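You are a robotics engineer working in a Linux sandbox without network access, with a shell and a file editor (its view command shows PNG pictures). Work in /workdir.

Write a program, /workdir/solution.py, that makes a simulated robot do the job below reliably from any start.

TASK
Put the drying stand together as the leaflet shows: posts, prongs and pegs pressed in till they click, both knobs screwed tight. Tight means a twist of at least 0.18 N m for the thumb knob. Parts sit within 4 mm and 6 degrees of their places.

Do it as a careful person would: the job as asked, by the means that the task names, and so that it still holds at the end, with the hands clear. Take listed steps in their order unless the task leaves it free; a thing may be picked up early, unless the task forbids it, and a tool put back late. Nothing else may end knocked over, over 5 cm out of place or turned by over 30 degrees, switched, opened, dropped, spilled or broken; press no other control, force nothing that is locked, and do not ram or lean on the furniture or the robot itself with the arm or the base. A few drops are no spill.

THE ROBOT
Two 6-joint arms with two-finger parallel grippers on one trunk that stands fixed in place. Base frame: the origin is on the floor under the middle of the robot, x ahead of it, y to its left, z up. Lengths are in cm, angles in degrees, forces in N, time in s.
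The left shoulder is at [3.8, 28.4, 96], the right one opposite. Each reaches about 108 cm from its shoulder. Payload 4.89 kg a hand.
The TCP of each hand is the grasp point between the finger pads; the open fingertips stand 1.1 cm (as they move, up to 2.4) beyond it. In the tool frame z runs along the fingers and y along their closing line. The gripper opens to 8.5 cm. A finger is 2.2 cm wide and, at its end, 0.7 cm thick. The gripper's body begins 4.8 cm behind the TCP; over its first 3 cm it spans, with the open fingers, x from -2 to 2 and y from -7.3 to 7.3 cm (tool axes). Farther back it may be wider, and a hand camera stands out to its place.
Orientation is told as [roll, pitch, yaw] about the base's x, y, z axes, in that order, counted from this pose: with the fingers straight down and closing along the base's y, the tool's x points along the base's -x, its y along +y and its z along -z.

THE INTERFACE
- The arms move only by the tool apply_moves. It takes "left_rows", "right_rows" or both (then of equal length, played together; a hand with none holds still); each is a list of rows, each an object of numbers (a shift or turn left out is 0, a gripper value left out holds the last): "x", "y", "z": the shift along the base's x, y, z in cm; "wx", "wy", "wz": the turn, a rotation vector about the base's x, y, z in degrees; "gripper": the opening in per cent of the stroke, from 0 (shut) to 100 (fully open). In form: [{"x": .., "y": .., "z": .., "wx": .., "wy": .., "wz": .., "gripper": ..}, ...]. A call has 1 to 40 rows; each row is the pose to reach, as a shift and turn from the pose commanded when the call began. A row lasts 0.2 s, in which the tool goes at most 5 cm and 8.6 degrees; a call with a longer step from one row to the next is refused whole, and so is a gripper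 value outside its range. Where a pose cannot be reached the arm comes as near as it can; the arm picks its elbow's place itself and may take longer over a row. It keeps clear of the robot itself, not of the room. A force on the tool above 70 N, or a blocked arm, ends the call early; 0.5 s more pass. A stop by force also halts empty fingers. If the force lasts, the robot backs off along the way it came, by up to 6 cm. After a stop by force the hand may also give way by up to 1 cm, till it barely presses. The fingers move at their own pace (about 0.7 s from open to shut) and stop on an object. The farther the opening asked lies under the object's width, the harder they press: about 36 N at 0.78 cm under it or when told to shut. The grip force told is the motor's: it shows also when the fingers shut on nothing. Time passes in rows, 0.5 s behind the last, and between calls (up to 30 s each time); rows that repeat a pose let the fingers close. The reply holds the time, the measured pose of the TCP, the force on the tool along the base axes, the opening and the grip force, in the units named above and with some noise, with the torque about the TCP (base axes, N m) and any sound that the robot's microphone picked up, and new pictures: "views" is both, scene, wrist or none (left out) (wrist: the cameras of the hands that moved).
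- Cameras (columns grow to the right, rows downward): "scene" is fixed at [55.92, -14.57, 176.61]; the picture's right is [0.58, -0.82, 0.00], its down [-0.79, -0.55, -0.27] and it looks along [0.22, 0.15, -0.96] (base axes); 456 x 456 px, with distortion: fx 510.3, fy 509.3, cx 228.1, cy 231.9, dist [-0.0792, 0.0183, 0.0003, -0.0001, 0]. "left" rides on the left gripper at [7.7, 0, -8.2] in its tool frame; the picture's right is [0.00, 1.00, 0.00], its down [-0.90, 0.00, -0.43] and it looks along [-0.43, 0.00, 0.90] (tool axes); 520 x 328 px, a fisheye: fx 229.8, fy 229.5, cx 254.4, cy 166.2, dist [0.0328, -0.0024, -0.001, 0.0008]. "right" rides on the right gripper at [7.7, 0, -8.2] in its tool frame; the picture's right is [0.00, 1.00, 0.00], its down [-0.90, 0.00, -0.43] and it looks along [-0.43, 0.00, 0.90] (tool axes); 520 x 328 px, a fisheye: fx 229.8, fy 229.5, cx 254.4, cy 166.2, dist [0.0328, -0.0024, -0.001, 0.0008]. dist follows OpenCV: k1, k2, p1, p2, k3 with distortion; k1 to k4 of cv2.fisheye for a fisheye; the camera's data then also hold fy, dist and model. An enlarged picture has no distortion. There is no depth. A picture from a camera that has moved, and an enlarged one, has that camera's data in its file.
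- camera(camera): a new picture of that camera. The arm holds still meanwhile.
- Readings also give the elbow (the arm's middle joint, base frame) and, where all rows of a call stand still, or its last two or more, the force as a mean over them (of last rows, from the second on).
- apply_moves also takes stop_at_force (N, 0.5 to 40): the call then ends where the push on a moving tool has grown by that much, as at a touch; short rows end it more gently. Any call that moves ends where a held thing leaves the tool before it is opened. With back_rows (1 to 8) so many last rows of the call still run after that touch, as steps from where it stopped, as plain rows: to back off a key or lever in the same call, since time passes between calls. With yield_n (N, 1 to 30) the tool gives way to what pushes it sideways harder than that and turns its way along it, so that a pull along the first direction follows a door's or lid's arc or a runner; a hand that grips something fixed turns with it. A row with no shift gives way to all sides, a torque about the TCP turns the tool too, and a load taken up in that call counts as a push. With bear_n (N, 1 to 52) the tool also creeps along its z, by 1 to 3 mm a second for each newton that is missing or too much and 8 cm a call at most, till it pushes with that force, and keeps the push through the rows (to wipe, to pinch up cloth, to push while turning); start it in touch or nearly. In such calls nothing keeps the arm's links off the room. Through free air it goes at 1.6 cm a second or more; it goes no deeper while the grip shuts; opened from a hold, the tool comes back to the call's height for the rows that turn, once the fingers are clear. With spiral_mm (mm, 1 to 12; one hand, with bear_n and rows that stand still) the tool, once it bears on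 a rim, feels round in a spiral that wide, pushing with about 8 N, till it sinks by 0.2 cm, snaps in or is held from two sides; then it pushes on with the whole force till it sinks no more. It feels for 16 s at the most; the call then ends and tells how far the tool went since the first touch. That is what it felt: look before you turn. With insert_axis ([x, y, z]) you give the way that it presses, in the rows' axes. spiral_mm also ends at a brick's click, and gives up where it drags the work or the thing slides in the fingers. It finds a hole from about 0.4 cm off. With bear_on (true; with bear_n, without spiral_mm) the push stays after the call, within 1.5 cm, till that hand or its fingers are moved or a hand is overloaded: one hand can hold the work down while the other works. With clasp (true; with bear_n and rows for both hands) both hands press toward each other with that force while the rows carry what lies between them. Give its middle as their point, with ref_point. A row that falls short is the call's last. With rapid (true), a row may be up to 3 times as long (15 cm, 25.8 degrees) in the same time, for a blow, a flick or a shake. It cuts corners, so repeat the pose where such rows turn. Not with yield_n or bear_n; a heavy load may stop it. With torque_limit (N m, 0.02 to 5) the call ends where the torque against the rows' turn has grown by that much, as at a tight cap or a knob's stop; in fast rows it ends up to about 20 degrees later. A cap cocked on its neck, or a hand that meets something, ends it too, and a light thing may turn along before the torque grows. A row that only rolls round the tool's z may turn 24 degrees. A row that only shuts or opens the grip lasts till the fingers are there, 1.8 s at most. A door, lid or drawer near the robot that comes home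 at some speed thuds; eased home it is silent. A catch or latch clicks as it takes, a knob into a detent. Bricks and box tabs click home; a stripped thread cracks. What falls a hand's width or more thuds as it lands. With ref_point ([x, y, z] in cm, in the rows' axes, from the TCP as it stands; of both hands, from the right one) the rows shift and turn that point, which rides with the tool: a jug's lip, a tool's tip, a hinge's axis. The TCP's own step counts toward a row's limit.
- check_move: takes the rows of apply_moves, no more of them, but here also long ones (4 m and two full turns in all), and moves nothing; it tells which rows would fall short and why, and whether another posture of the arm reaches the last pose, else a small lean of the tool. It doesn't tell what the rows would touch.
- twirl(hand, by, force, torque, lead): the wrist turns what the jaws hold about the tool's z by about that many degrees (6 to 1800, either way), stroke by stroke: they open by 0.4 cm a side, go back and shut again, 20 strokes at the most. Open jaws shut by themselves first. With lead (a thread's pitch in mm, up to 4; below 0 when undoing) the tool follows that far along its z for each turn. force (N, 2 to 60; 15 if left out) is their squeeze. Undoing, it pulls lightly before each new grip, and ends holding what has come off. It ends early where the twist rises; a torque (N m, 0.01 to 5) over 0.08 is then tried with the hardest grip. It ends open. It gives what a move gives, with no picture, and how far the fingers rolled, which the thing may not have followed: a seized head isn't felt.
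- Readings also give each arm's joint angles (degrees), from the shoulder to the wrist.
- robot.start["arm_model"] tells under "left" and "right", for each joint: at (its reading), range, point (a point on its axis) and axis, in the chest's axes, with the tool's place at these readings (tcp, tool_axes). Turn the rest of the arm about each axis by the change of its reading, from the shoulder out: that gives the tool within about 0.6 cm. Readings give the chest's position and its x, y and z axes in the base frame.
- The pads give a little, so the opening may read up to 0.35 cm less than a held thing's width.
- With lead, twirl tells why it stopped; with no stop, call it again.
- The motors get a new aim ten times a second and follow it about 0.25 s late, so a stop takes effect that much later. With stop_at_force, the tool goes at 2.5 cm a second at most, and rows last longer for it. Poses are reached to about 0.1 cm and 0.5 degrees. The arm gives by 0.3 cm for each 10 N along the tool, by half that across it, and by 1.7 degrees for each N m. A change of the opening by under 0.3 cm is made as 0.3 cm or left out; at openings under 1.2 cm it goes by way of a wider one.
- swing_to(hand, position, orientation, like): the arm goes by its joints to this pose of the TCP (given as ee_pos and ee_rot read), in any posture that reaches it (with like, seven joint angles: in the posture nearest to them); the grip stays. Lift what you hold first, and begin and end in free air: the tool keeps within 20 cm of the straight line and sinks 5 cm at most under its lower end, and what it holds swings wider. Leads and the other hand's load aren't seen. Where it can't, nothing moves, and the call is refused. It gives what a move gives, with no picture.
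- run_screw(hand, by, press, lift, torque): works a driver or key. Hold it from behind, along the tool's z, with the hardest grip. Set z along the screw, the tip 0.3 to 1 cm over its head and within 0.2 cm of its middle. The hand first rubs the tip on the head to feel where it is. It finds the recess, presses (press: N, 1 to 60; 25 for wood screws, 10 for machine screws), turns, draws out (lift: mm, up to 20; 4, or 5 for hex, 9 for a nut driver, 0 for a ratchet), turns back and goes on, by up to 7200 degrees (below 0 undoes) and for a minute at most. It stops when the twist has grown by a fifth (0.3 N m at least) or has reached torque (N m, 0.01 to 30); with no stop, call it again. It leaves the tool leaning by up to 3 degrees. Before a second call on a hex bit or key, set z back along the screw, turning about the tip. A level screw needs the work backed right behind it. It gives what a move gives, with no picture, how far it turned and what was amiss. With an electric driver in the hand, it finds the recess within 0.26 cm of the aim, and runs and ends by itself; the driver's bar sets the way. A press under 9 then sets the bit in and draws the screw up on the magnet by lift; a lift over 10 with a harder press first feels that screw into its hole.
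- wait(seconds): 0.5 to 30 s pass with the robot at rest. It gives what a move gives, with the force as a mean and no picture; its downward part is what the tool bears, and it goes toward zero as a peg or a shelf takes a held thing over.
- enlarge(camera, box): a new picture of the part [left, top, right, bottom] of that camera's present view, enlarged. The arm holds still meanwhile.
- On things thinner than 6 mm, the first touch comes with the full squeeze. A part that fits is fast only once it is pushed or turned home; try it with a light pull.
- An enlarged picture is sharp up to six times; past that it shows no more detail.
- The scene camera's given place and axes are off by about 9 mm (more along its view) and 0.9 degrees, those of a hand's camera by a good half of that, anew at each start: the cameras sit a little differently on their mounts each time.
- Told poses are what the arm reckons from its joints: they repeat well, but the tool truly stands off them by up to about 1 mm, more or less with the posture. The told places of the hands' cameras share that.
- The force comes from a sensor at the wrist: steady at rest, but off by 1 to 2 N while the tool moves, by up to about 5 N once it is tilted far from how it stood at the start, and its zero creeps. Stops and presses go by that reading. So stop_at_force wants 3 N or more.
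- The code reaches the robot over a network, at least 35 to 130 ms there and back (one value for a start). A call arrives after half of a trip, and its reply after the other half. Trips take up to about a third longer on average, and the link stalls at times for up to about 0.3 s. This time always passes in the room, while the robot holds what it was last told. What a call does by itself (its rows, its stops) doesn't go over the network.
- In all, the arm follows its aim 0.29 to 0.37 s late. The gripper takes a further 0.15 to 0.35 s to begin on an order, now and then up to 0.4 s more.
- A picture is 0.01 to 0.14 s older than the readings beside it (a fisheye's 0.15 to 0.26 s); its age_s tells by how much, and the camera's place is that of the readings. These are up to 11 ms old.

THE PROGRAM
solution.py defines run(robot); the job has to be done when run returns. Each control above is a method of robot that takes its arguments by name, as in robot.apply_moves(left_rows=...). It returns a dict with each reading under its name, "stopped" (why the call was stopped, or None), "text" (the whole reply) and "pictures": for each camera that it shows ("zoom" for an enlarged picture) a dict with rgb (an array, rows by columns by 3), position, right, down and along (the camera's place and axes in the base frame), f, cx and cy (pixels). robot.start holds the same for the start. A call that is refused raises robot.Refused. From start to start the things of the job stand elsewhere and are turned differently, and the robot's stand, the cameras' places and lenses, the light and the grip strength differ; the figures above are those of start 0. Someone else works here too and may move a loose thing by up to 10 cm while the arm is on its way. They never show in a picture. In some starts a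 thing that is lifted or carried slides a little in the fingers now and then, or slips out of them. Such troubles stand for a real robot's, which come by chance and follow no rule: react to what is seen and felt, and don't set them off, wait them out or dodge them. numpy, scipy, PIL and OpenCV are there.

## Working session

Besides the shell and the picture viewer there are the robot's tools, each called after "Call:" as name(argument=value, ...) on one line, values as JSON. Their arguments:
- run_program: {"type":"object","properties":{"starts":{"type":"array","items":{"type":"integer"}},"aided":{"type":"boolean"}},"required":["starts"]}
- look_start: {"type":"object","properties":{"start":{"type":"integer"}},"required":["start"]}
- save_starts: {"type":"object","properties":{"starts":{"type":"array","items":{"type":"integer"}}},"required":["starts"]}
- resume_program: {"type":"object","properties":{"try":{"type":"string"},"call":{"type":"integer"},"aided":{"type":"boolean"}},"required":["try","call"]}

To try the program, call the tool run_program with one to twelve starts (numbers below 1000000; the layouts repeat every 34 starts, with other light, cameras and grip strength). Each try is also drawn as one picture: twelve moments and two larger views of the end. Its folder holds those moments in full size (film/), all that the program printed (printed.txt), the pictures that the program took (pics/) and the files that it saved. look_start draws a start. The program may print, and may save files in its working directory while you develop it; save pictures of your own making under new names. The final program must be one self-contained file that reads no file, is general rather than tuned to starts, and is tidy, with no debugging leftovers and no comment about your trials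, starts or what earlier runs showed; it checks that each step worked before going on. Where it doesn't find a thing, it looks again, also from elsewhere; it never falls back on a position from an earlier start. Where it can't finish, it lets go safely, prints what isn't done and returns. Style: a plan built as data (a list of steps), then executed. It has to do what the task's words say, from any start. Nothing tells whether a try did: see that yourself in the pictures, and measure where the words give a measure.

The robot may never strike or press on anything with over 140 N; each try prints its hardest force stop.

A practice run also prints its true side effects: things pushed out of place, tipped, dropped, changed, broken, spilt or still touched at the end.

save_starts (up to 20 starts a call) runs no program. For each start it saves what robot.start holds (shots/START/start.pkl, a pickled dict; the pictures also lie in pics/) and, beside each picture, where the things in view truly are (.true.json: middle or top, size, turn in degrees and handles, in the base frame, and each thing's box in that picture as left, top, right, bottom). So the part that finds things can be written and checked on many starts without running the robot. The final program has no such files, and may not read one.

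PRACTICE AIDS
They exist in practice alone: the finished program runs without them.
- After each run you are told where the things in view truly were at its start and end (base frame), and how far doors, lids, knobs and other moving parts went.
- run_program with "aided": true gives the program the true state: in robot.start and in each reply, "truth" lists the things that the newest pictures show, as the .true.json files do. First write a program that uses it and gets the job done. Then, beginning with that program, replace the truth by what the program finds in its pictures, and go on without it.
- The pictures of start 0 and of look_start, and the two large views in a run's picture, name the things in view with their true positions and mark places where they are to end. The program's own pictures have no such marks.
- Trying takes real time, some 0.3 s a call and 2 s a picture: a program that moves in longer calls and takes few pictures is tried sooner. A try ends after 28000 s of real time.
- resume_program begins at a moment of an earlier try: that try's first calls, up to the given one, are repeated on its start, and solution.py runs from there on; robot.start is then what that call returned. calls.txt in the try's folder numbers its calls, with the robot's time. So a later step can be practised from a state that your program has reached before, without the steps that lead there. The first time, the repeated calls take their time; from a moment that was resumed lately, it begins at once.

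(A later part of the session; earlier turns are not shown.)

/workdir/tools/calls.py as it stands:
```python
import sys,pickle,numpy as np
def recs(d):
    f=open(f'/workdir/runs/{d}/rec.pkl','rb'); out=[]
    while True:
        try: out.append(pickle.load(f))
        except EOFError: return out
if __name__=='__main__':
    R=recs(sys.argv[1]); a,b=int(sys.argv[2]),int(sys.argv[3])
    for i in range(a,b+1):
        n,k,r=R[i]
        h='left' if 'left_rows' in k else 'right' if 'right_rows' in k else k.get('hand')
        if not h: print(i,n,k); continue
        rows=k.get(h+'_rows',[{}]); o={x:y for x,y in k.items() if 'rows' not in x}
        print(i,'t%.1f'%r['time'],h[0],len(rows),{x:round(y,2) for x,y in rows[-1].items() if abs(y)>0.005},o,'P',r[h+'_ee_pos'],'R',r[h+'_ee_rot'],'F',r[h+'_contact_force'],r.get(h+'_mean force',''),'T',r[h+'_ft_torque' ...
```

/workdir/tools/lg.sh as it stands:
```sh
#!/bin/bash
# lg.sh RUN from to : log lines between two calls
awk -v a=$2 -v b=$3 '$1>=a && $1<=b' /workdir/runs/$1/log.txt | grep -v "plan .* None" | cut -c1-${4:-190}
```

```bash
cd /workdir; python tools/calls.py 023_start76 141 147 | cut -c1-230; tools/lg.sh 023_start76 241 500 150 | grep -v "gone?\|more\|plan\|stroke" | awk '!/down|fast False/ || NR%6==0' | head -48
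```

```text
141 t299.9 l 3 {} {} P [87.55, 13.06, 99.82] R [-0.1, -21.8, 69.1] F [-0.4, 0.0, -0.7] [-0.46, -0.14, -0.66] T [0.05, -0.05, -0.04] g 2.92  
142 t301.9 l 6 {'x': -0.05, 'y': -0.09, 'z': -1.4} {'stop_at_force': 8.0} P [87.51, 13.0, 98.41] R [-0.1, -21.8, 69.1] F [-0.8, 0.2, -0.1]  T [-0.03, -0.1, -0.08] g 2.92  
143 t303.4 l 4 {'x': -0.01, 'y': -0.03, 'z': -0.49} {'stop_at_force': 8.0} P [87.47, 13.01, 97.97] R [-0.1, -21.8, 69.1] F [-0.4, 0.2, -0.1]  T [-0.02, -0.04, -0.03] g 2.92  
144 t307.0 l 12 {'z': -1.13} {'stop_at_force': 4.0} P [87.49, 13.02, 96.71] R [-0.1, -21.8, 69.2] F [-0.7, 0.4, -2.3]  T [-0.04, -0.11, -0.07] g 2.89  stopped in row 12 (left hand): the force on the tool changed
145 t309.0 l 6 {'x': 0.42, 'y': 1.01, 'z': 0.9} {'stop_at_force': 8.0} P [87.93, 13.96, 97.66] R [-0.1, -21.8, 69.2] F [-0.9, 0.0, -0.6]  T [0.03, -0.11, -0.07] g 2.89  
146 t310.5 l 4 {'x': -0.02, 'y': 0.07, 'z': -0.55} {'stop_at_force': 8.0} P [87.89, 14.1, 97.16] R [-0.1, -21.8, 69.2] F [-0.3, 0.0, 0.0]  T [0.0, -0.04, -0.03] g 2.89  
147 t312.8 l 11 {'z': -0.94} {'stop_at_force': 4.0} P [87.9, 14.1, 96.77] R [-0.1, -21.8, 69.1] F [-0.5, 0.3, 0.3]  T [-0.03, -0.04, -0.04] g 2.89  stopped in row 8 (left hand): the force on the tool changed 
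269 t531   down 4.00 -> 0.77 lat [0.03 -0.04] F [-0.25 -0.30 0.48]
295 t577   fast True
302 t592   sits knob(87.83,13.46,93.81 y-90.6 t0.6) 0.74 T[87.8, 13.4, 94.7] z93.7 y-92 t0 base(83.36,25.56,74.00 y-90.6 t0.0) T[83.3, 25.4, 76.1] z74
302 t592 == knob 2
308 t605   reach left knob(81.84,-23.52,74.80 y-37.9 t0.0) T[81.7, -23.5, 75.8] z74.8 y180 t0 q [0.71 0.87] sweep 0.00
311 t609   load a [0.73 0.70] dfoot [-0.06 -0.01 -0.01] rot [-0.00 -0.00 -0.00] knob(81.83,-23.49,77.98 y-37.7 t0.4) T[81.7, -23.5, 79.0] z77.9 y180 t
312 t613 !! thud None
313 t615 DROPPED knob 2 8
313 t615 TROUBLE dropped
313 t615 == knob 2
317 t623  review [base board post post prong prong peg peg leaflet rail holder knob]
317 t623   odd [knob[80.2, -24.4, 76.2] y15 t90]
323 t634   sits None 0.00 None base(83.43,25.60,74.00 y-90.5 t0.0) T[83.3, 25.4, 76.1] z74.0 y-91 t0
330 t650  measure knob(80.40,-24.35,74.83 y-0.0 t0.0) -> [0.58 knob(80.37,-23.83,75.28 y0.1 t19.5)]
330 t650 found knob(80.37,-23.83,75.28 y0.1 t19.5) T[80.2, -24.4, 76.2] z74.2 y15 t90 q [0.00 0.29 0.58 0.52 0.57]
330 t650  relay knob(80.37,-23.83,75.28 y0.1 t19.5) [right 1.03 knob(68.00,0.00,74.30 y90.0 t0.0)] 0.9s
336 t663   reach right knob(80.46,-23.78,75.33 y70.8 t19.5) T[80.2, -24.4, 76.2] z74.2 y15 t90 q [0.62 0.81] sweep 0.00
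340 t672 TROUBLE the fingers have missed the knob
340 t672 == knob 2
343 t678  review [base board post post prong prong peg peg leaflet rail holder knob]
343 t678   odd [knob[80.3, -24.4, 76.2] y15 t90]
349 t689   sits None 0.00 None base(83.44,25.61,74.00 y-90.5 t0.0) T[83.3, 25.4, 76.1] z74.0 y-91 t0
356 t705  measure knob(80.54,-24.46,74.80 y-0.0 t0.0) -> [0.53 knob(80.34,-23.71,75.52 y1.6 t32.4)]
356 t705 found knob(80.34,-23.71,75.52 y1.6 t32.4) T[80.3, -24.4, 76.2] z74.2 y15 t90 q [0.00 0.23 0.51 0.53 0.51]
356 t705  relay knob(80.34,-23.71,75.52 y1.6 t32.4) [right 1.26 knob(68.00,0.00,74.30 y90.0 t0.0)] 1.6s
359 t712 TROUBLE the knob is not where it was
359 t712 == knob 2
362 t719  review [base board post post prong prong peg peg leaflet rail holder knob]
362 t719   odd [knob[80.3, -24.4, 76.2] y15 t90]
368 t729   sits None 0.00 None base(83.42,25.61,74.00 y-90.6 t0.0) T[83.3, 25.4, 76.1] z74.0 y-91 t0
375 t746  measure knob(80.54,-24.45,74.80 y-0.0 t0.0) -> [0.57 knob(80.57,-24.67,75.59 y11.0 t34.8)]
375 t746 found knob(80.57,-24.67,75.59 y11.0 t34.8) T[80.3, -24.4, 76.2] z74.2 y15 t90 q [0.00 0.31 0.52 0.57 0.57]
375 t746  relay knob(80.57,-24.67,75.59 y11.0 t34.8) [left 0.89 knob(68.00,0.00,74.30 y90.0 t0.0)] 1.5s
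382 t765   reach left knob(80.52,-24.56,75.60 y-61.8 t34.8) T[80.3, -24.4, 76.2] z74.2 y15 t90 q [0.73 0.76] sweep 0.00
385 t770   load a [0.26 0.36] dfoot [0.15 0.01 0.23] rot [-0.00 0.02 0.00] knob(80.45,-24.59,78.54 y-61.7 t34.4) T[80.3, -24.6, 79.3] z77.3 y25 t91 ga
388 t773   load a [0.34 0.38] dfoot [-0.18 -0.05 -0.01] rot [-0.00 0.17 0.00] knob(68.10,0.01,77.54 y-20.0 t0.3) T[68.3, -0.2, 78.2] z76.0 y88 t126 ga
400 t797  measure knob(68.06,-0.01,74.00 y-20.0 t0.0) -> [0.59 knob(69.62,-0.66,74.00 y-17.4 t0.0)]
406 t807   reach left knob(69.72,-0.76,74.00 y-27.4 t0.0) T[69.5, -0.7, 75.0] z74.0 y101 t180 q [0.73 0.87] sweep 0.00
409 t812   load a [0.64 0.72] dfoot [0.07 -0.01 -0.19] rot [-0.00 -0.10 0.00] knob(69.59,-0.77,77.35 y-27.4 t0.3) T[69.5, -0.8, 78.2] z77.1 y101 t180 
412 t820   load a [0.54 0.55] dfoot [0.02 0.07 -0.02] rot [-0.04 -0.31 0.00] knob(88.19,37.63,96.84 y169.4 t0.5) T[88.2, 37.5, 97.6] z96.6 y-62 t180 g
415 t825   lined q [0.66 0.66] base(83.46,25.54,74.00 y-90.7 t0.0) sweep 270 turn [0.18 0.17 -0.08]
426 t846   fast False
456 t900   fast False
486 t956   fast False
489 t963 TROUBLE the knob does not catch its thread
489 t963 FAILED knob 2 the knob does not catch its thread
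490 t965 TROUBLE the knob cannot be brought to its place with this grip
491 t966 TROUBLE the knob cannot be brought to its place with this grip
```

```bash
cd /workdir; wc -l src/*.py; cat tools/build.sh; cat src/10_geometry.py src/20_things.py
```

```text
   169 src/10_geometry.py
   133 src/20_things.py
   141 src/30_arm.py
   339 src/40_planning.py
   345 src/50_vision.py
   173 src/60_body.py
   127 src/70_cell.py
   243 src/75_finding.py
   190 src/80_handling.py
   221 src/85_fitting.py
   108 src/90_plan.py
    41 src/dev_drop.py
    94 src/dev_rec.py
    55 src/exp_core.py
  2379 total
#!/bin/bash
# build.sh [dev|drop]
cd /workdir; cat src/[0-9]*.py > solution.py; [ -n "$1" ] && cat src/dev_rec.py >> solution.py; [ "$1" = drop ] && cat src/dev_drop.py >> solution.py; python -c "import ast;ast.parse(open('/workdir/solution.py').read())"; python -m pyflakes solution.py 2>/dev/null | head; wc -l solution.py
"""Assemble the drying stand in the order of its leaflet.

Every thing is a small solid model.  The models are found in the pictures by colour and fitted
to their edges; they also serve as the obstacles for planning grips and paths.  Lengths are in
cm, angles in degrees, forces in N, and poses are 4 x 4 matrices in the robot's base frame.
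"""
import itertools
import re
from dataclasses import dataclass, field
from functools import cached_property
from typing import Callable

import cv2
import numpy as np
from scipy import ndimage
from scipy.optimize import least_squares
from scipy.spatial.transform import Rotation

# ---------------------------------------------------------------------------- geometry

UP = np.array([0.0, 0.0, 1.0])
TOOL_DOWN = np.diag([-1.0, 1.0, -1.0, 1.0])


def pose(shift=(0, 0, 0), turn=(0, 0, 0)):
    """The pose with this shift and this rotation vector."""
    result = np.eye(4)
    result[:3, :3] = cv2.Rodrigues(np.radians(np.asarray(turn, float)))[0]
    result[:3, 3] = shift
    return result


def yawed(angle):
    return pose(turn=(0, 0, angle))


def inverse(frame):
    return np.linalg.inv(frame)


def place(frame, points):
    """Points given in a frame (or in each of many frames), told in the base frame."""
    points = np.asarray(points, float)
    if frame.ndim == 2:
        return points @ frame[:3, :3].T + frame[:3, 3]
    return points @ frame[:, :3, :3].transpose(0, 2, 1) + frame[:, None, :3, 3]


def shifted(frame, shift):
    result = np.array(frame)
    result[..., :3, 3] += shift
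    return result


def turned(frame, turn, about):
    """A frame after a turn about a point."""
    return pose(about, turn) @ pose(-np.asarray(about)) @ frame


def turn_between(start, end):
    """The rotation vector that takes one frame's axes to another's."""
    change = end[..., :3, :3] @ np.swapaxes(start[..., :3, :3], -1, -2)
    return Rotation.from_matrix(change).as_rotvec(degrees=True)


def length(vector):
    return np.linalg.norm(vector, axis=-1)


def unit(vector):
    return vector / np.maximum(length(vector), 1e-9)[..., None]


def lean(frame):
    """The angle of a frame's z axis from the vertical."""
    return np.degrees(np.arccos(np.clip(frame[2, 2], -1, 1)))


def heading(frame):
    """How far a frame is turned about the vertical; one that lies counts as rolled about its x."""
    if 45 < lean(frame) < 135:
        return np.degrees(np.arctan2(frame[0, 2], -frame[1, 2]))
    return np.degrees(np.arctan2(frame[1, 0], frame[0, 0]))


def circle(x, y, z, radius, count=32):
    angle = np.arange(count) * 2 * np.pi / count
    return np.c_[x + radius * np.cos(angle), y + radius * np.sin(angle), np.full(count, z)]


def rectangle(x, y, z, half_x, half_y):
    return np.array([(x + a * half_x, y + b * half_y, z)
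                     for a, b in ((1, 1), (-1, 1), (-1, -1), (1, -1))])


def grid(x_range, y_range, step):
    """Level shifts that fill two ranges."""
    x, y = np.meshgrid(np.arange(x_range[0], x_range[1] + 1e-6, step),
                       np.arange(y_range[0], y_range[1] + 1e-6, step))
    return np.c_[x.ravel(), y.ravel(), np.zeros(x.size)]


@dataclass(eq=False)
class Solid:
    """A convex piece: its corners for the cameras, and a box or cylinder for collisions."""
    corners: np.ndarray
    frame: np.ndarray
    half: np.ndarray
    is_round: bool
    colour: str = None

    def at(self, frame):
        return Solid(place(frame, self.corners), frame @ self.frame, self.half, self.is_round,
                     self.colour)

    def distance(self, points):
        beyond = np.abs((points - self.frame[:3, 3]) @ self.frame[:3, :3])
        if self.is_round:
            beyond = np.c_[np.hypot(beyond[:, 0], beyond[:, 1]), beyond[:, 2]] - self.half[1:]
        else:
            beyond -= self.half
        return length(np.maximum(beyond, 0)) + np.minimum(beyond.max(axis=1), 0)

    def entry(self, eye, rays):
        """How far each ray from the eye runs before it meets this solid; infinite if it misses."""
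        eye, rays = (eye - self.frame[:3, 3]) @ self.frame[:3, :3], rays @ self.frame[:3, :3] + 1e-9
        ends = np.sort([(-self.half - eye) / rays, (self.half - eye) / rays], axis=0)
        enter, leave = ends[0].max(axis=1), ends[1].min(axis=1)
        if self.is_round:
            square = (rays[:, :2] ** 2).sum(axis=1)
            closest = -(rays[:, :2] @ eye[:2]) / square
            chord = closest ** 2 - (eye[:2] @ eye[:2] - self.half[0] ** 2) / square
            chord = np.sign(chord) * np.sqrt(np.abs(chord))
            enter, leave = np.maximum(enter, closest - chord), np.minimum(leave, closest + chord)
        return np.where((enter < leave) & (leave > 0), enter, np.inf)


def box(x, y, z, colour=None):
    """The box that spans these three ranges."""
    spans = np.array([x, y, z], float)
    return Solid(np.array(list(itertools.product(*spans))), pose(spans.mean(axis=1)),
                 np.abs(spans[:, 1] - spans[:, 0]) / 2, False, colour)


def lathe(profile, colour=None, x=0.0, y=0.0):
    """The round solid with this convex profile of (height, radius) pairs."""
    heights, radii = np.array(profile, float).T
    corners = np.vstack([circle(x, y, z, radius) for z, radius in profile])
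    half = np.array([radii.max(), radii.max(), np.ptp(heights) / 2])
    return Solid(corners, pose((x, y, heights.min() + half[2])), half, True, colour)


def clearance(points, radii, solids, enough=3.0):
    """For each row of spheres, its least distance to the solids, up to what is enough."""
    flat = points.reshape(-1, 3)
    radii = np.broadcast_to(radii, points.shape[:-1]).ravel()
    least = np.full(len(flat), enough)
    reach = radii + enough
    x, y, z = flat.T.copy()
    for solid in solids:
        middle = solid.frame[:3, 3]
        extent = np.abs(solid.frame[:3, :3]) @ solid.half
        near = np.flatnonzero(z - reach < middle[2] + extent[2])
        near = near[np.abs(x[near] - middle[0]) - reach[near] < extent[0]]
        near = near[np.abs(y[near] - middle[1]) - reach[near] < extent[1]]
        if len(near):
            least[near] = np.minimum(least[near], solid.distance(flat[near]) - radii[near])
    return least.reshape(points.shape[:-1]).min(axis=-1)


# ---------------------------------------------------------------------------- the things

TABLE = 74.0
BASE_TOP, SOCKET_DEPTH, PIN_LENGTH, POST_HEIGHT, RAIL_HEIGHT = 3.5, 2.7, 1.5, 17.0, 1.2
BOARD_TOP, RIDGE_TOP, BLOCK_TOP = 0.8, 1.8, 2.6
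SOCKETS = [(12.0, 4.6), (-12.0, 4.6)]
PRONG_HOLES = [(-13.8, -3.0), (-7.0, -3.0)]
PEG_HOLES = [(-0.2, -3.0), (6.6, -3.0)]
RING, RING_HEIGHT = (13.2, -3.0), 0.8


@dataclass(eq=False)
class Shape:
    """A kind of thing.  Its frame has the origin at the middle of its foot and z up.

    width is what the fingers span, and lying how far it leans when it rests on its side.
    """
    name: str
    solids: list
    width: float = 0.0
    symmetry: int = 1
    lying: float = 90.0
    holes: list = field(default_factory=list)
    rims: list = field(default_factory=list)
    spheres: np.ndarray = None

    @cached_property
    def height(self):
        return max(solid.corners[:, 2].max() for solid in self.solids)

    @cached_property
    def girth(self):
        """About how long the thing's outline is."""
        return 2 * np.ptp(np.vstack([solid.corners for solid in self.solids]), axis=0).sum()


def column(low, high, radius):
    """Spheres that cover an upright rod."""
    heights = np.linspace(low + 0.6 * radius, high - 0.6 * radius,
                          int((high - low) / radius / 1.2) + 1)
    return np.array([(0, 0, z, 1.1 * radius) for z in heights])


def slab(half_x, half_y, height, colour):
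    """A box that is recognised by its top face."""
    return [box((-half_x, half_x), (-half_y, half_y), (0, height - 0.02)),
            box((-half_x, half_x), (-half_y, half_y), (height - 0.02, height), colour)]


def rod(name, height, pin, colour):
    solids = [lathe([(2.0, 0.65), (height - 0.3, 0.65), (height, 0.48)], colour),
              lathe([(PIN_LENGTH, 0.9), (1.56, 0.95), (1.9, 0.95), (2.0, 0.85)], colour),
              lathe([(0, 0.53 * pin), (0.45, pin), (PIN_LENGTH, pin)], colour)]
    spheres = np.vstack([column(0, PIN_LENGTH, pin), [(0, 0, 1.7, 1.0)], column(2, height, 0.65)])
    slope = np.degrees(0.3 / (height - 2.2))
    return Shape(name, solids, width=1.3, symmetry=0, lying=90 + slope, spheres=spheres)


POST = Shape("post", [box((-0.9, 0.9), (-0.9, 0.9), (0, POST_HEIGHT), "wood"),
                      lathe([(POST_HEIGHT, 0.4), (19, 0.4)])],
             width=1.8, symmetry=4,
             spheres=np.vstack([column(0.3, POST_HEIGHT, 1.1), column(POST_HEIGHT, 19, 0.45)]))
PRONG = rod("prong", 15.0, 0.5, "cream")
PEG = rod("peg", 9.5, 0.4, "green")
RODS = (POST, PRONG, PEG)
RAIL = Shape("rail", slab(14, 1.1, RAIL_HEIGHT, "wood"),
             width=2.2, symmetry=2, holes=[circle(x, 0, RAIL_HEIGHT, 0.56) for x in (-12, 12)],
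             spheres=np.array([(x, y, 0.6, 0.8) for x in np.linspace(-13.4, 13.4, 25)
                               for y in (-0.5, 0.5)]))
RAIL_ON_EDGE = Shape("rail", slab(14, 0.6, 2.2, "wood"), width=1.2, symmetry=2,
                     spheres=np.array([(x, 0, z, 0.8) for x in np.linspace(-13.4, 13.4, 25)
                                       for z in (0.6, 1.6)]))
KNOB = Shape("knob", [lathe([(0, 1.41), (1.6, 1.46), (2.0, 1.26)], "cream")], width=3.0, symmetry=0,
             holes=[circle(0, 0, 0, 0.45)],
             spheres=np.c_[circle(0, 0, 1.0, 0.55, 6), np.full(6, 1.15)])
HOLDER = Shape("holder", [lathe([(0, 2.7), (8.8, 2.7)], "steel")], width=5.4, symmetry=0,
               rims=[circle(0, 0, 8.8, 2.58)],
               spheres=np.vstack([np.c_[circle(0, 0, z, 1.7, 10), np.full(10, 1.15)]
                                  for z in np.linspace(0.9, 7.9, 6)]))
BASE = Shape("base", slab(17, 7, BASE_TOP, "white")
             + [lathe([(BASE_TOP, 3.2), (BASE_TOP + RING_HEIGHT, 3.2)], "cream", *RING)],
             holes=[rectangle(*at, BASE_TOP, 0.94, 0.94) for at in SOCKETS]
             + [circle(*at, BASE_TOP, 0.54) for at in PRONG_HOLES]
             + [circle(*at, BASE_TOP, 0.44) for at in PEG_HOLES])
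BOARD = Shape("board", [box((-15.4, 15.4), (-8.5, 8.25), (0, BOARD_TOP), "board"),
                        box((-15.4, 15.4), (3.0, 8.25), (BOARD_TOP, BLOCK_TOP), "board")]
              + [box((x - 0.5, x + 0.5), (-8.0, -4.6), (BOARD_TOP, RIDGE_TOP)) for x in (-8, 8)])
BOARD_SLOTS = [(shape, pose((x, 5.2, z))) for shape, x, z in (
    (POST, -12.5, 0.8), (POST, -7.5, 0.8), (PRONG, -2.5, 1.1), (PRONG, 2.5, 1.1),
    (PEG, 7.5, 1.1), (PEG, 12.5, 1.1))]
STOCKED_BOARD = Shape("board", BOARD.solids + [solid.at(slot) for shape, slot in BOARD_SLOTS
                                              for solid in shape.solids])
LEAFLET = Shape("leaflet", [box((-21, 21), (0, 0.1), (0, 29.7), "white").at(
    pose((0, 0, 0.6), (-30, 0, 0))), box((-21, 21), (15, 22), (0, 26))])
ROOM = [box((61, 140), (-110, 110), (0, TABLE)), box((122, 140), (-110, 110), (0, 200)),
        box((20, 140), (82, 110), (0, 200)), box((20, 140), (-110, -82), (0, 200)),
        box((-25, 22), (-50, 50), (0, 90))]


@dataclass(eq=False)
class Thing:
    """A thing on the table; while it is held it has a grip, once it is in place a seat on the base."""
    shape: Shape
    pose: np.ndarray
    grip: np.ndarray = None
    seat: np.ndarray = None

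    @property
    def is_loose(self):
        return self.seat is None and self.grip is None

    @property
    def solids(self):
        return [solid.at(self.pose) for solid in self.shape.solids]

    @property
    def middle(self):
        return place(self.pose, (0, 0, self.shape.height / 2))

    @property
    def hinge(self):
        """The point, in its own frame, that the thing would turn about."""
        if self.grip is None:
            return self.shape.height / 2 * UP
        return place(self.grip, (0, 0, 0.5))


def resting(shape, level, yaw, roll=0):
    """The pose in which a thing, rolled about its x axis, lies on a level, its middle over the origin."""
    frame = yawed(yaw) @ pose(turn=(roll, 0, 0)) @ pose(-shape.height / 2 * UP)
    lowest = min(place(frame, solid.corners)[:, 2].min() for solid in shape.solids)
    return shifted(frame, (level - lowest) * UP)
```

```bash
cd /workdir; cat src/30_arm.py src/40_planning.py
```

```text
# ---------------------------------------------------------------------------- the robot's shape

HANDS = ("left", "right")
SHOULDER = np.array([6.0, 42.0, 96.0])
UPPER_ARM, FOREARM, WRIST_OFFSET, WRIST_LINK, TOOL_LENGTH = 42.5, 39.2, 13.4, 10.0, 24.21
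JOINT_LOW = np.array([-60.0, -45.0, 13.0, -30.0, 25.0, -171.0])
JOINT_HIGH = np.array([80.0, 100.0, 150.0, 230.0, 155.0, 171.0])
STROKE = 8.5
PAD_LENGTH, PAD_HALF_WIDTH = 3.75, 1.1
CAMERA = np.array([7.7, 0.0, -8.2])
MIRROR = np.diag([1.0, -1.0, 1.0, 1.0])


def outward_to(hand, point):
    """The level direction from a hand's shoulder to a point."""
    return unit((point - SHOULDER * (1, 1 if hand == "left" else -1, 1)) * (1, 1, 0))


def arm_plane(swing):
    """The outward and the sideways direction of the left arm's plane."""
    cos, sin, zero = np.cos(swing), np.sin(swing), np.zeros_like(swing)
    return np.stack([cos, -sin, zero], -1), np.stack([sin, cos, zero], -1)


def in_plane(angle, outward):
    return np.sin(angle)[:, None] * outward + np.cos(angle)[:, None] * UP


def forward(hand, joints):
    """The tool poses of these joint angles, and the centres of the arm's collision spheres."""
    q = np.radians(np.atleast_2d(joints)).T
    outward, side = arm_plane(q[0])
    elbow = SHOULDER + UPPER_ARM * in_plane(q[1], outward)
    wrist = elbow + FOREARM * in_plane(q[1] + q[2], outward)
    pitch = q[1] + q[2] - q[3] + np.pi / 2
    link = in_plane(pitch, outward)
    knee = wrist - WRIST_OFFSET * side
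    hub = knee + WRIST_LINK * link
    z = np.sin(q[4])[:, None] * in_plane(pitch + np.pi / 2, outward) - np.cos(q[4])[:, None] * side
    x = -np.cos(q[5])[:, None] * link + np.sin(q[5])[:, None] * np.cross(z, link)
    tools = np.tile(np.eye(4), (len(x), 1, 1))
    tools[:, :3] = np.stack([x, np.cross(z, x), z, hub + TOOL_LENGTH * z], -1)
    centres = np.stack([elbow + share * (wrist - elbow) for share in np.linspace(0, 1, 7)]
                       + [elbow - 7 * side, elbow - 15 * side, wrist + 3 * side, wrist - 7 * side,
                          knee, knee - 3 * link, knee + 5 * link, hub, hub - 3 * z, hub + 4 * z], 1)
    if hand == "right":
        return MIRROR @ tools @ MIRROR, centres * (1, -1, 1)
    return tools, centres


ARM_RADII = np.array([7.5, 6, 6, 6, 6, 6, 6, 7.5, 7.5, 6, 6, 6, 6, 6, 5.5, 5.5, 5.2])


def solve(hand, tools):
    """The elbow-up joint angles for these tool poses; NaN where a pose is out of reach."""
    tools = np.asarray(tools).reshape(-1, 4, 4)
    if hand == "right":
        tools = MIRROR @ tools @ MIRROR
    x, z = tools[:, :3, 0], tools[:, :3, 2]
    hub = tools[:, :3, 3] - TOOL_LENGTH * z - SHOULDER
    with np.errstate(invalid="ignore"):
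        swing = -np.arctan2(hub[:, 1], hub[:, 0]) - np.arcsin(WRIST_OFFSET / length(hub[:, :2]))
        outward, side = arm_plane(swing)
        pitch = np.arctan2(-z[:, 2], (z * outward).sum(1))
        link = in_plane(pitch, outward)
        wrist = hub - WRIST_LINK * link
        out, high = (wrist * outward).sum(1), wrist[:, 2]
        bend = np.arccos((out ** 2 + high ** 2 - UPPER_ARM ** 2 - FOREARM ** 2)
                         / (2 * UPPER_ARM * FOREARM))
        lift = np.arctan2(out, high) - np.arctan2(FOREARM * np.sin(bend),
                                                  UPPER_ARM + FOREARM * np.cos(bend))
        roll = np.arctan2((x * np.cross(z, link)).sum(1), -(x * link).sum(1))
        return np.degrees(np.stack([swing, lift, bend, lift + bend + np.pi / 2 - pitch,
                                    np.arccos(-(z * side).sum(1)), roll], 1))


def in_range(joints):
    pitch = joints[..., 1] + joints[..., 2] - joints[..., 3] + 90
    return (((joints >= JOINT_LOW) & (joints <= JOINT_HIGH)).all(axis=-1)
            & (pitch > 10) & (pitch < 145))


def knuckle(gap):
    """Where a finger's linkage ends, as (y, z) in the tool frame."""
    y = 0.77 + gap / 2
    return y, np.sqrt(5.75 ** 2 - (y - 1.32) ** 2) - 7.75


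def fingertip(gap):
    return knuckle(gap)[1] + 4.45


def hand_spheres(gap):
    """Rows of (x, y, z, radius) that cover the hand at this opening."""
    y, z = knuckle(gap)
    tip = fingertip(gap)
    finger = [(x, gap / 2 + 0.35, tip - back, 0.45)
              for x in (-0.75, 0, 0.75) for back in (0.35, 1.1, 1.9, 2.7, 3.4)]
    finger += [(x, y + out, z + ahead, 0.95) for x in (-0.7, 0.7)
               for out, ahead in ((0.2, 0), (0.9, -0.3), (1.8, -0.65))]
    finger += [(x, y + 0.2, z + 1.0, 0.7) for x in (-0.6, 0.6)]
    finger += [(x, y + share * (1.32 - y) + 0.2, z + share * (-7.75 - z), 0.9)
               for x in (-1.3, 1.3) for share in (0.05, 0.3, 0.55)]
    outer = np.array([5.6 + 0.13 * gap, -7.0 - 0.2 * (gap - 3)])
    finger += [(x, *(outer + share * (np.array([y + 1.8, z - 0.65]) - outer)), 1.1)
               for x in (-0.5, 0.5) for share in (0, 0.25, 0.5, 0.75)]
    finger += [(x, across, -6.2, 1.5) for x in (-0.9, 0.9) for across in (0.8, 2.4)]
    finger += [(0, 4.0, -8.2, 2.0), (0, 1.8, -8.3, 3.0)]
    finger = np.array(finger)
    body = [(0, 0, -11, 4.4), (0, 0, -14, 4.6), (0, 0, -17, 4.8), (5.5, 0, -11.5, 2.2),
            (8.4, 0, -9.7, 2.9)]
    return np.vstack([finger, finger * (1, -1, 1, 1), body])


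def hand_clearance(tools, spheres, solids):
    return clearance(place(tools, spheres[:, :3]), spheres[:, 3], solids)


def arm_clearance(hand, joints, spheres, solids):
    """The clearance of the arm and of the spheres that ride on its tool; -9 if out of range."""
    result = np.full(len(joints), -9.0)
    good = in_range(joints)
    if good.any():
        tools, centres = forward(hand, joints[good])
        result[good] = np.minimum(hand_clearance(tools, spheres, solids),
                                  clearance(centres, ARM_RADII, solids))
    return result


def arm_solids(hand, tool):
    """An arm that stands still, as an obstacle for the other one."""
    centres = np.vstack([forward(hand, solve(hand, tool))[1][0],
                         place(tool, [(0, 0, -12), (0, 0, -4), CAMERA])])
    return [box(*np.c_[centre - 7.5, centre + 7.5]) for centre in centres]


def tool_pose(position, azimuth, tilt):
    """The tool leaning by tilt, its fingers pointing down and toward azimuth."""
    return pose(position, (0, 0, azimuth)) @ pose(turn=(0, -tilt, 0)) @ TOOL_DOWN


# ---------------------------------------------------------------------------- planning

TILTS = {0: 0.5, 12: 0.1, 22: 0.0, 31: 0.1, 39: 0.4, 46: 0.8, 53: 1.5, 60: 2.5,
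         -12: 0.9, -24: 1.5, -36: 2.5}
PAD_HEIGHTS = {"post": (15.2, 16.4), "prong": (13.0, 13.9), "peg": (7.5, 8.4), "holder": (7.4, 8.2)}
APPROACH, LIFT = 6.0, 3.2
SAFE = 2.0


def grips(shape):
    """Ways to hold a part, each a tool pose in the part's frame with a cost."""
    tip = fingertip(shape.width)
    for tilt, cost in TILTS.items():
        sin, cos = np.sin(np.radians(tilt)), np.cos(np.radians(tilt))
        if shape.name in PAD_HEIGHTS:
            for rank, height in enumerate(PAD_HEIGHTS[shape.name]):
                grip = tool_pose((0, 0, height), 0, tilt) @ pose((0, 0, PAD_LENGTH / 2 - tip))
                yield grip, cost + 0.5 * rank
        elif shape is KNOB and abs(tilt) < 50:
            across = 0.4 * sin
            back = (0.85 - (PAD_HALF_WIDTH - abs(across)) * abs(sin)) / cos
            yield tool_pose((0, 0, 1.2), 0, tilt) @ pose((-across, 0, back - tip)), abs(tilt) / 25
        elif shape.name == "rail" and abs(tilt) < 40:
            for along, (depth, depth_cost) in itertools.product((5, 4, 6.5, 2.5, 0),
                                                                ((1.5, 0), (0.9, 0.4))):
                edge = (-along, 0, shape.height - depth + PAD_HALF_WIDTH * abs(sin))
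                unseen = max(0, 4.5 + min(tilt, 0) / 6 - along)
                yield (tool_pose(edge, 0, tilt) @ pose((0, 0, -tip)),
                       abs(tilt) / 25 + depth_cost + 0.5 * unseen + 0.05 * along)


def shallow_grips(shape, tilts):
    """Ways to take a part that lies on its side, with the fingertips just clear of the ground."""
    depth, tip = min(shape.width / 2 - 0.22, 1.3), fingertip(shape.width)
    for (rank, share), tilt in itertools.product(enumerate((0.78, 0.62, 0.46, 0.3)), tilts):
        across = np.sign(tilt) * (depth - PAD_HALF_WIDTH * abs(np.cos(np.radians(tilt))))
        yield (tool_pose((across, 0, share * shape.height), 0, tilt) @ pose((0, 0, -tip)),
               abs(abs(tilt) - np.median(np.abs(tilts))) / 20 + 0.5 * rank ** 2 / 3)


def onward_grips(part):
    """Ways to take a part as it lies, with which it can be held upright."""
    if lean(part.pose) < 55:
        return list(grips(part.shape))
    return list(shallow_grips(part.shape, (46, 54, 62, 70)))


def relay_grips(part):
    """Ways to take a part as it lies, only to put it down again."""
    shape, slant = part.shape, lean(part.pose)
    middle = shape.height / 2 * UP
    if slant > 135:
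        return [(turned(grip, (180, 0, 0), middle), cost) for grip, cost in grips(shape)]
    ways = list(grips(shape)) if slant < 55 else []
    if shape in (RAIL, KNOB) and slant > 4:
        ways += [(turned(grip, (roll, 0, 0), middle), cost + abs(roll) / 15)
                 for grip, cost in ways for roll in (13, -13, 26, -26) if cost < 1.6]
    if shape.name != "rail" and slant > 20:
        ways += shallow_grips(shape, [side * tilt for side in (1, -1) for tilt in range(46, 135, 11)])
    return ways


def equivalents(shape, frame, step=10):
    """All poses in which a part looks the same as in this one."""
    count = shape.symmetry or 360 // step
    return np.array([frame @ yawed(360 * i / count) for i in range(count)])


def opening(shape):
    """How far the fingers open to take a part or to leave it."""
    return shape.width + 1.3


def load_spheres(shape, grip):
    """The spheres of a part that is held with this grip, in the tool frame."""
    return np.c_[place(inverse(grip), shape.spheres[:, :3]), shape.spheres[:, 3]]


def strain(joints):
    """A cost for postures near the arm's limits."""
    return (np.maximum(0, 32 - joints[..., 2]) / 10 + np.maximum(0, np.abs(joints[..., 5]) - 120) / 60
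            + np.abs(joints[..., 4] - 90) / 60 + np.abs(joints[..., 5]) / 500)


def crowding(room):
    """A cost for a small clearance; infinite for none."""
    return np.where(room > 0.08, 3 * np.maximum(0, 1 - room / 1.2) ** 2, np.inf)


@dataclass
class Visit:
    """The tool's pose where it takes or leaves a part, and the shift that frees the open hand.

    For a knob, sweep is how far the hand can turn it from there in one stroke.
    """
    tool: np.ndarray
    away: np.ndarray
    cost: float
    sweep: float = 0.0


def room_to_work(hand, shape, joints, solids):
    """The arm's clearance with the fingers on a part, and with them opened from it."""
    spheres = np.vstack([hand_spheres(shape.width), hand_spheres(opening(shape))])
    return arm_clearance(hand, joints, spheres, solids)


def best_visit(hand, shape, grip, frames, rise, solids):
    """The best of these poses of a part for a grip; the part has to go up and down by rise."""
    tools = frames @ grip
    low, high = solve(hand, tools), solve(hand, shifted(tools, rise * UP))
    keep = in_range(low) & in_range(high) & (np.abs(low - high).max(axis=1) < 60)
    if not keep.any():
        return None
    frames, tools, low, high = frames[keep], tools[keep], low[keep], high[keep]
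    spread = hand_spheres(opening(shape))
    loaded = np.vstack([hand_spheres(shape.width), load_spheres(shape, grip)])
    room = np.minimum(room_to_work(hand, shape, low + (high - low) / rise, solids),
                      arm_clearance(hand, high, loaded, solids))
    cost = (crowding(room) + crowding(room_to_work(hand, shape, low, solids)) / 4
            + np.maximum(strain(low), strain(high)))
    best = None
    for i in np.argsort(cost)[:4]:
        if np.isinf(cost[i]) or (best and best.cost <= cost[i]):
            break
        own = [solid.at(frames[i]) for solid in shape.solids]
        for rank, way in enumerate((-tools[i, :3, 2], frames[i, :3, 2], UP)):
            line = np.array([shifted(tools[i], way * far) for far in np.linspace(0.9, APPROACH, 8)])
            joints = solve(hand, line)
            others = arm_clearance(hand, joints, spread, solids)
            if np.abs(joints - low[i]).max() < 60 and hand_clearance(line, spread, own).min() > 0:
                total = (cost[i] - crowding(room[i]) + crowding(min(room[i], others.min()))
                         + crowding(others[-1] - 0.3) / 2 + 0.2 * rank)
                if total < (best.cost if best else np.inf):
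                    best = Visit(tools[i], way * APPROACH, float(total))
    return best


def best_sweep(hand, grip, frame, rise, solids):
    """The visit from which a hand can turn a knob in this pose farthest clockwise."""
    frames = equivalents(KNOB, frame)[::-1]
    joints, landing = solve(hand, frames @ grip), solve(hand, shifted(frames @ grip, UP))
    free = in_range(landing) & (np.maximum(strain(joints), strain(landing)) < 2.2)
    free &= np.minimum(room_to_work(hand, KNOB, joints, solids) + 0.6,
                       room_to_work(hand, KNOB, landing, solids)) > 0.7
    onward = free & np.roll(free, -1) & (np.abs(joints - np.roll(joints, -1, axis=0)).max(axis=1) < 22)
    sweeps = np.array([10 * np.cumprod(np.roll(onward, -i)[:27]).sum() for i in range(len(frames))])
    for i in np.argsort(-sweeps, kind="stable")[:8]:
        visit = sweeps[i] >= 60 and best_visit(hand, KNOB, grip, frames[i][None], rise, solids)
        if visit:
            return Visit(visit.tool, visit.away, visit.cost / 2 + 300 / sweeps[i], sweeps[i])
    return None


@dataclass
class Goal:
    """A pose for a part, to which it comes straight down by rise."""
    frame: np.ndarray
    rise: float
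    is_screwed: bool = False

    def visit(self, hand, shape, grip, solids):
        if self.is_screwed:
            return best_sweep(hand, grip, self.frame, self.rise, solids)
        return best_visit(hand, shape, grip, equivalents(shape, self.frame), self.rise, solids)


@dataclass
class Transfer:
    """A way to take a part to a goal."""
    part: Thing
    goal: Goal
    hand: str
    grip: np.ndarray
    pick: Visit
    leave: Visit
    cost: float


def plan_transfer(part, goal, solids, choices=None):
    """The easiest way for either hand to take a part to a goal, by one of these grips; or None."""
    shape, best = part.shape, None
    choices = sorted(choices or onward_grips(part), key=lambda choice: choice[1])
    for (grip, cost), hand in itertools.product(choices, HANDS):
        if best and best.cost <= cost + 0.5:
            break
        pick = Goal(part.pose, LIFT).visit(hand, shape, grip, solids)
        if not pick or (best and best.cost <= cost + pick.cost):
            continue
        leave = goal.visit(hand, shape, grip, solids)
        if leave and not (best and best.cost <= cost + pick.cost + leave.cost):
            best = Transfer(part, goal, hand, grip, pick, leave, cost + pick.cost + leave.cost)
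    return best


def plan_push(point, solids):
    """The easiest way to bring the lowest edge of the shut fingers to a point, as (hand, tool); or None."""
    ways = []
    for tilt, hand in itertools.product(TILTS, HANDS):
        edge = pose((-np.clip(tilt / 15, -1, 1), 0, -fingertip(0)))
        tools = np.array([tool_pose(point, azimuth, tilt) @ edge for azimuth in range(0, 360, 15)])
        joints = solve(hand, tools)
        costs = crowding(arm_clearance(hand, joints, hand_spheres(0), solids) - 0.5) + strain(joints)
        ways += [(cost + abs(tilt) / 15, hand, tool) for cost, tool in zip(costs, tools) if cost < np.inf]
    return min(ways, key=lambda way: way[0])[1:] if ways else None


def free_spots(shape, roll, solids):
    """Poses on the table, with room all round, in which a part may rest for a while; the nearest first."""
    spots = sorted(grid((68, 86), (-36, 48), 3), key=lambda spot: np.hypot(3 * (spot[0] - 71), spot[1]))
    frames = [resting(shape, TABLE, yaw, roll) for yaw in (range(0, 360, 30) if roll else [90])]
    for spot, frame in itertools.product(spots, frames):
        points = place(frame, shape.spheres[:, :3]) + spot
        if points[:, 0].min() > 66 and clearance(points, shape.spheres[:, 3], solids) > 2.9:
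            yield shifted(frame, spot)


def plan_relay(part, goal, solids):
    """A way to put a part down on the table so that it lies better for its goal, or None.

    A rail on its edge and a knob on its side may be let go leaning, from where they tip flat.
    """
    shape = RAIL if part.shape is RAIL_ON_EDGE else part.shape
    choices = [(grip, cost) for grip, cost in relay_grips(part)
               if any(Goal(part.pose, LIFT).visit(hand, part.shape, grip, solids) for hand in HANDS)]
    rolls = [] if shape in RODS else [0]
    if shape is not RAIL and lean(part.pose) > 20:
        rolls.append(shape.lying)
    things = [solid for solid in solids if solid not in ROOM]
    for roll in rolls if choices else []:
        tips = (42, -42) if part.shape is RAIL_ON_EDGE else (0, 24) if shape is KNOB else (0,)
        for spot in itertools.islice(free_spots(shape, roll, things), 150 if roll else 20):
            rest = Thing(shape, spot)
            ground = rest.middle * (1, 1, 0)
            onward = Goal(pose(ground + TABLE * UP), LIFT) if roll and shape is KNOB else goal
            for tip in tips if plan_transfer(rest, onward, solids) else []:
                frame = shifted(resting(part.shape, TABLE + 0.3, heading(spot), roll + tip), ground)
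                turns = (0, 90, 180, 270) if tip and shape is KNOB and not roll else (0,)
                for turn in turns:
                    transfer = plan_transfer(part, Goal(turned(frame, turn * UP, ground), LIFT), solids, choices)
                    if transfer:
                        return transfer
    return None


class Router:
    """Finds a path in joint space on which the arm, the hand and its load keep clear."""

    SPREAD = np.array([9.0, 12.0, 18.0, 20.0, 18.0, 35.0])
    WEIGHT = np.array([1.5, 1.5, 1.0, 0.6, 0.6, 0.45])
    random = np.random.default_rng(0)

    def __init__(self, hand, spheres, solids, start, goal):
        self.hand, self.spheres, self.solids = hand, spheres, solids
        self.ends = solve(hand, np.array([start, goal]))
        self.end_points = np.array([start[:3, 3], goal[:3, 3]])
        self.end_room = self.room(self.ends)[0]

    def room(self, joints):
        tools, centres = forward(self.hand, joints)
        return np.minimum(hand_clearance(tools, self.spheres, self.solids),
                          clearance(centres, ARM_RADII, self.solids)), tools[:, :3, 3]

    def is_free(self, first, second):
        """Whether a straight piece keeps SAFE, or near the ends nearly the room found there."""
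        count = int(self.distance(first, second) / 0.8) + 2
        joints = np.linspace(first, second, count)
        for part in (joints[::5], joints):
            room, points = self.room(part)
            far = length(points[:, None] - self.end_points)
            wanted = np.minimum(SAFE, (self.end_room - 0.25 * np.abs(self.end_room) - 0.02
                                       + 0.1 * far).min(axis=1))
            if (room < wanted).any():
                return False
        return True

    def distance(self, first, second):
        return length((first - second) * self.WEIGHT)

    def sample(self):
        while True:
            share = self.random.choice([0, 1, self.random.random()])
            joints = self.ends[0] + share * (self.ends[1] - self.ends[0])
            joints = joints + self.SPREAD * self.random.normal(size=6) * self.random.uniform(0.1, 1.2)
            joints[1] -= self.random.uniform(0, 10)
            if in_range(joints):
                return joints

    def escapes(self):
        """Postures straight above and behind either end, the nearest first."""
        for far, tool in itertools.product((4, 8, 13, 20, 28), forward(self.hand, self.ends)[0]):
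            home = -outward_to(self.hand, tool[:3, 3])
            for way in (UP, -tool[:3, 2], UP + 0.5 * home, 0.4 * UP + home):
                joints = solve(self.hand, shifted(tool, far * unit(way)))[0]
                if in_range(joints):
                    yield joints

    def connect(self, tries=1200):
        """Grow a tree from either end until the two can be joined."""
        trees = [[[self.ends[0]]], [[self.ends[1]]]]
        for joints in itertools.chain(self.escapes(), (self.sample() for _ in range(tries))):
            if self.room(joints[None])[0][0] < min(self.end_room.min(), SAFE) - 0.1:
                continue
            branches = []
            for tree in trees:
                nearest = sorted(tree, key=lambda branch: self.distance(branch[-1], joints))[:2]
                branch = next((b for b in nearest if self.is_free(b[-1], joints)), None)
                if branch:
                    tree.append(branch + [joints])
                    branches.append(branch)
            if len(branches) == 2:
                return branches[0] + [joints] + branches[1][::-1]
        return None

    def shorten(self, path):
        for _ in range(25):
            i = self.random.integers(1, len(path) - 1)
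            before, after = path[i - 1], path[i + 1]
            if self.is_free(before, after):
                del path[i]
                if len(path) == 2:
                    break
                continue
            toward = before + self.random.random() * (after - before)
            nearer = path[i] + self.random.uniform(0.15, 0.5) * (toward - path[i])
            if self.is_free(before, nearer) and self.is_free(nearer, after):
                path[i] = nearer
        return path

    def path(self):
        """The corners of a free path from the start to the goal, or None."""
        if np.isnan(self.ends).any():
            return None
        if self.is_free(*self.ends):
            return list(self.ends)
        path = self.connect()
        return path and self.shorten(path)
```

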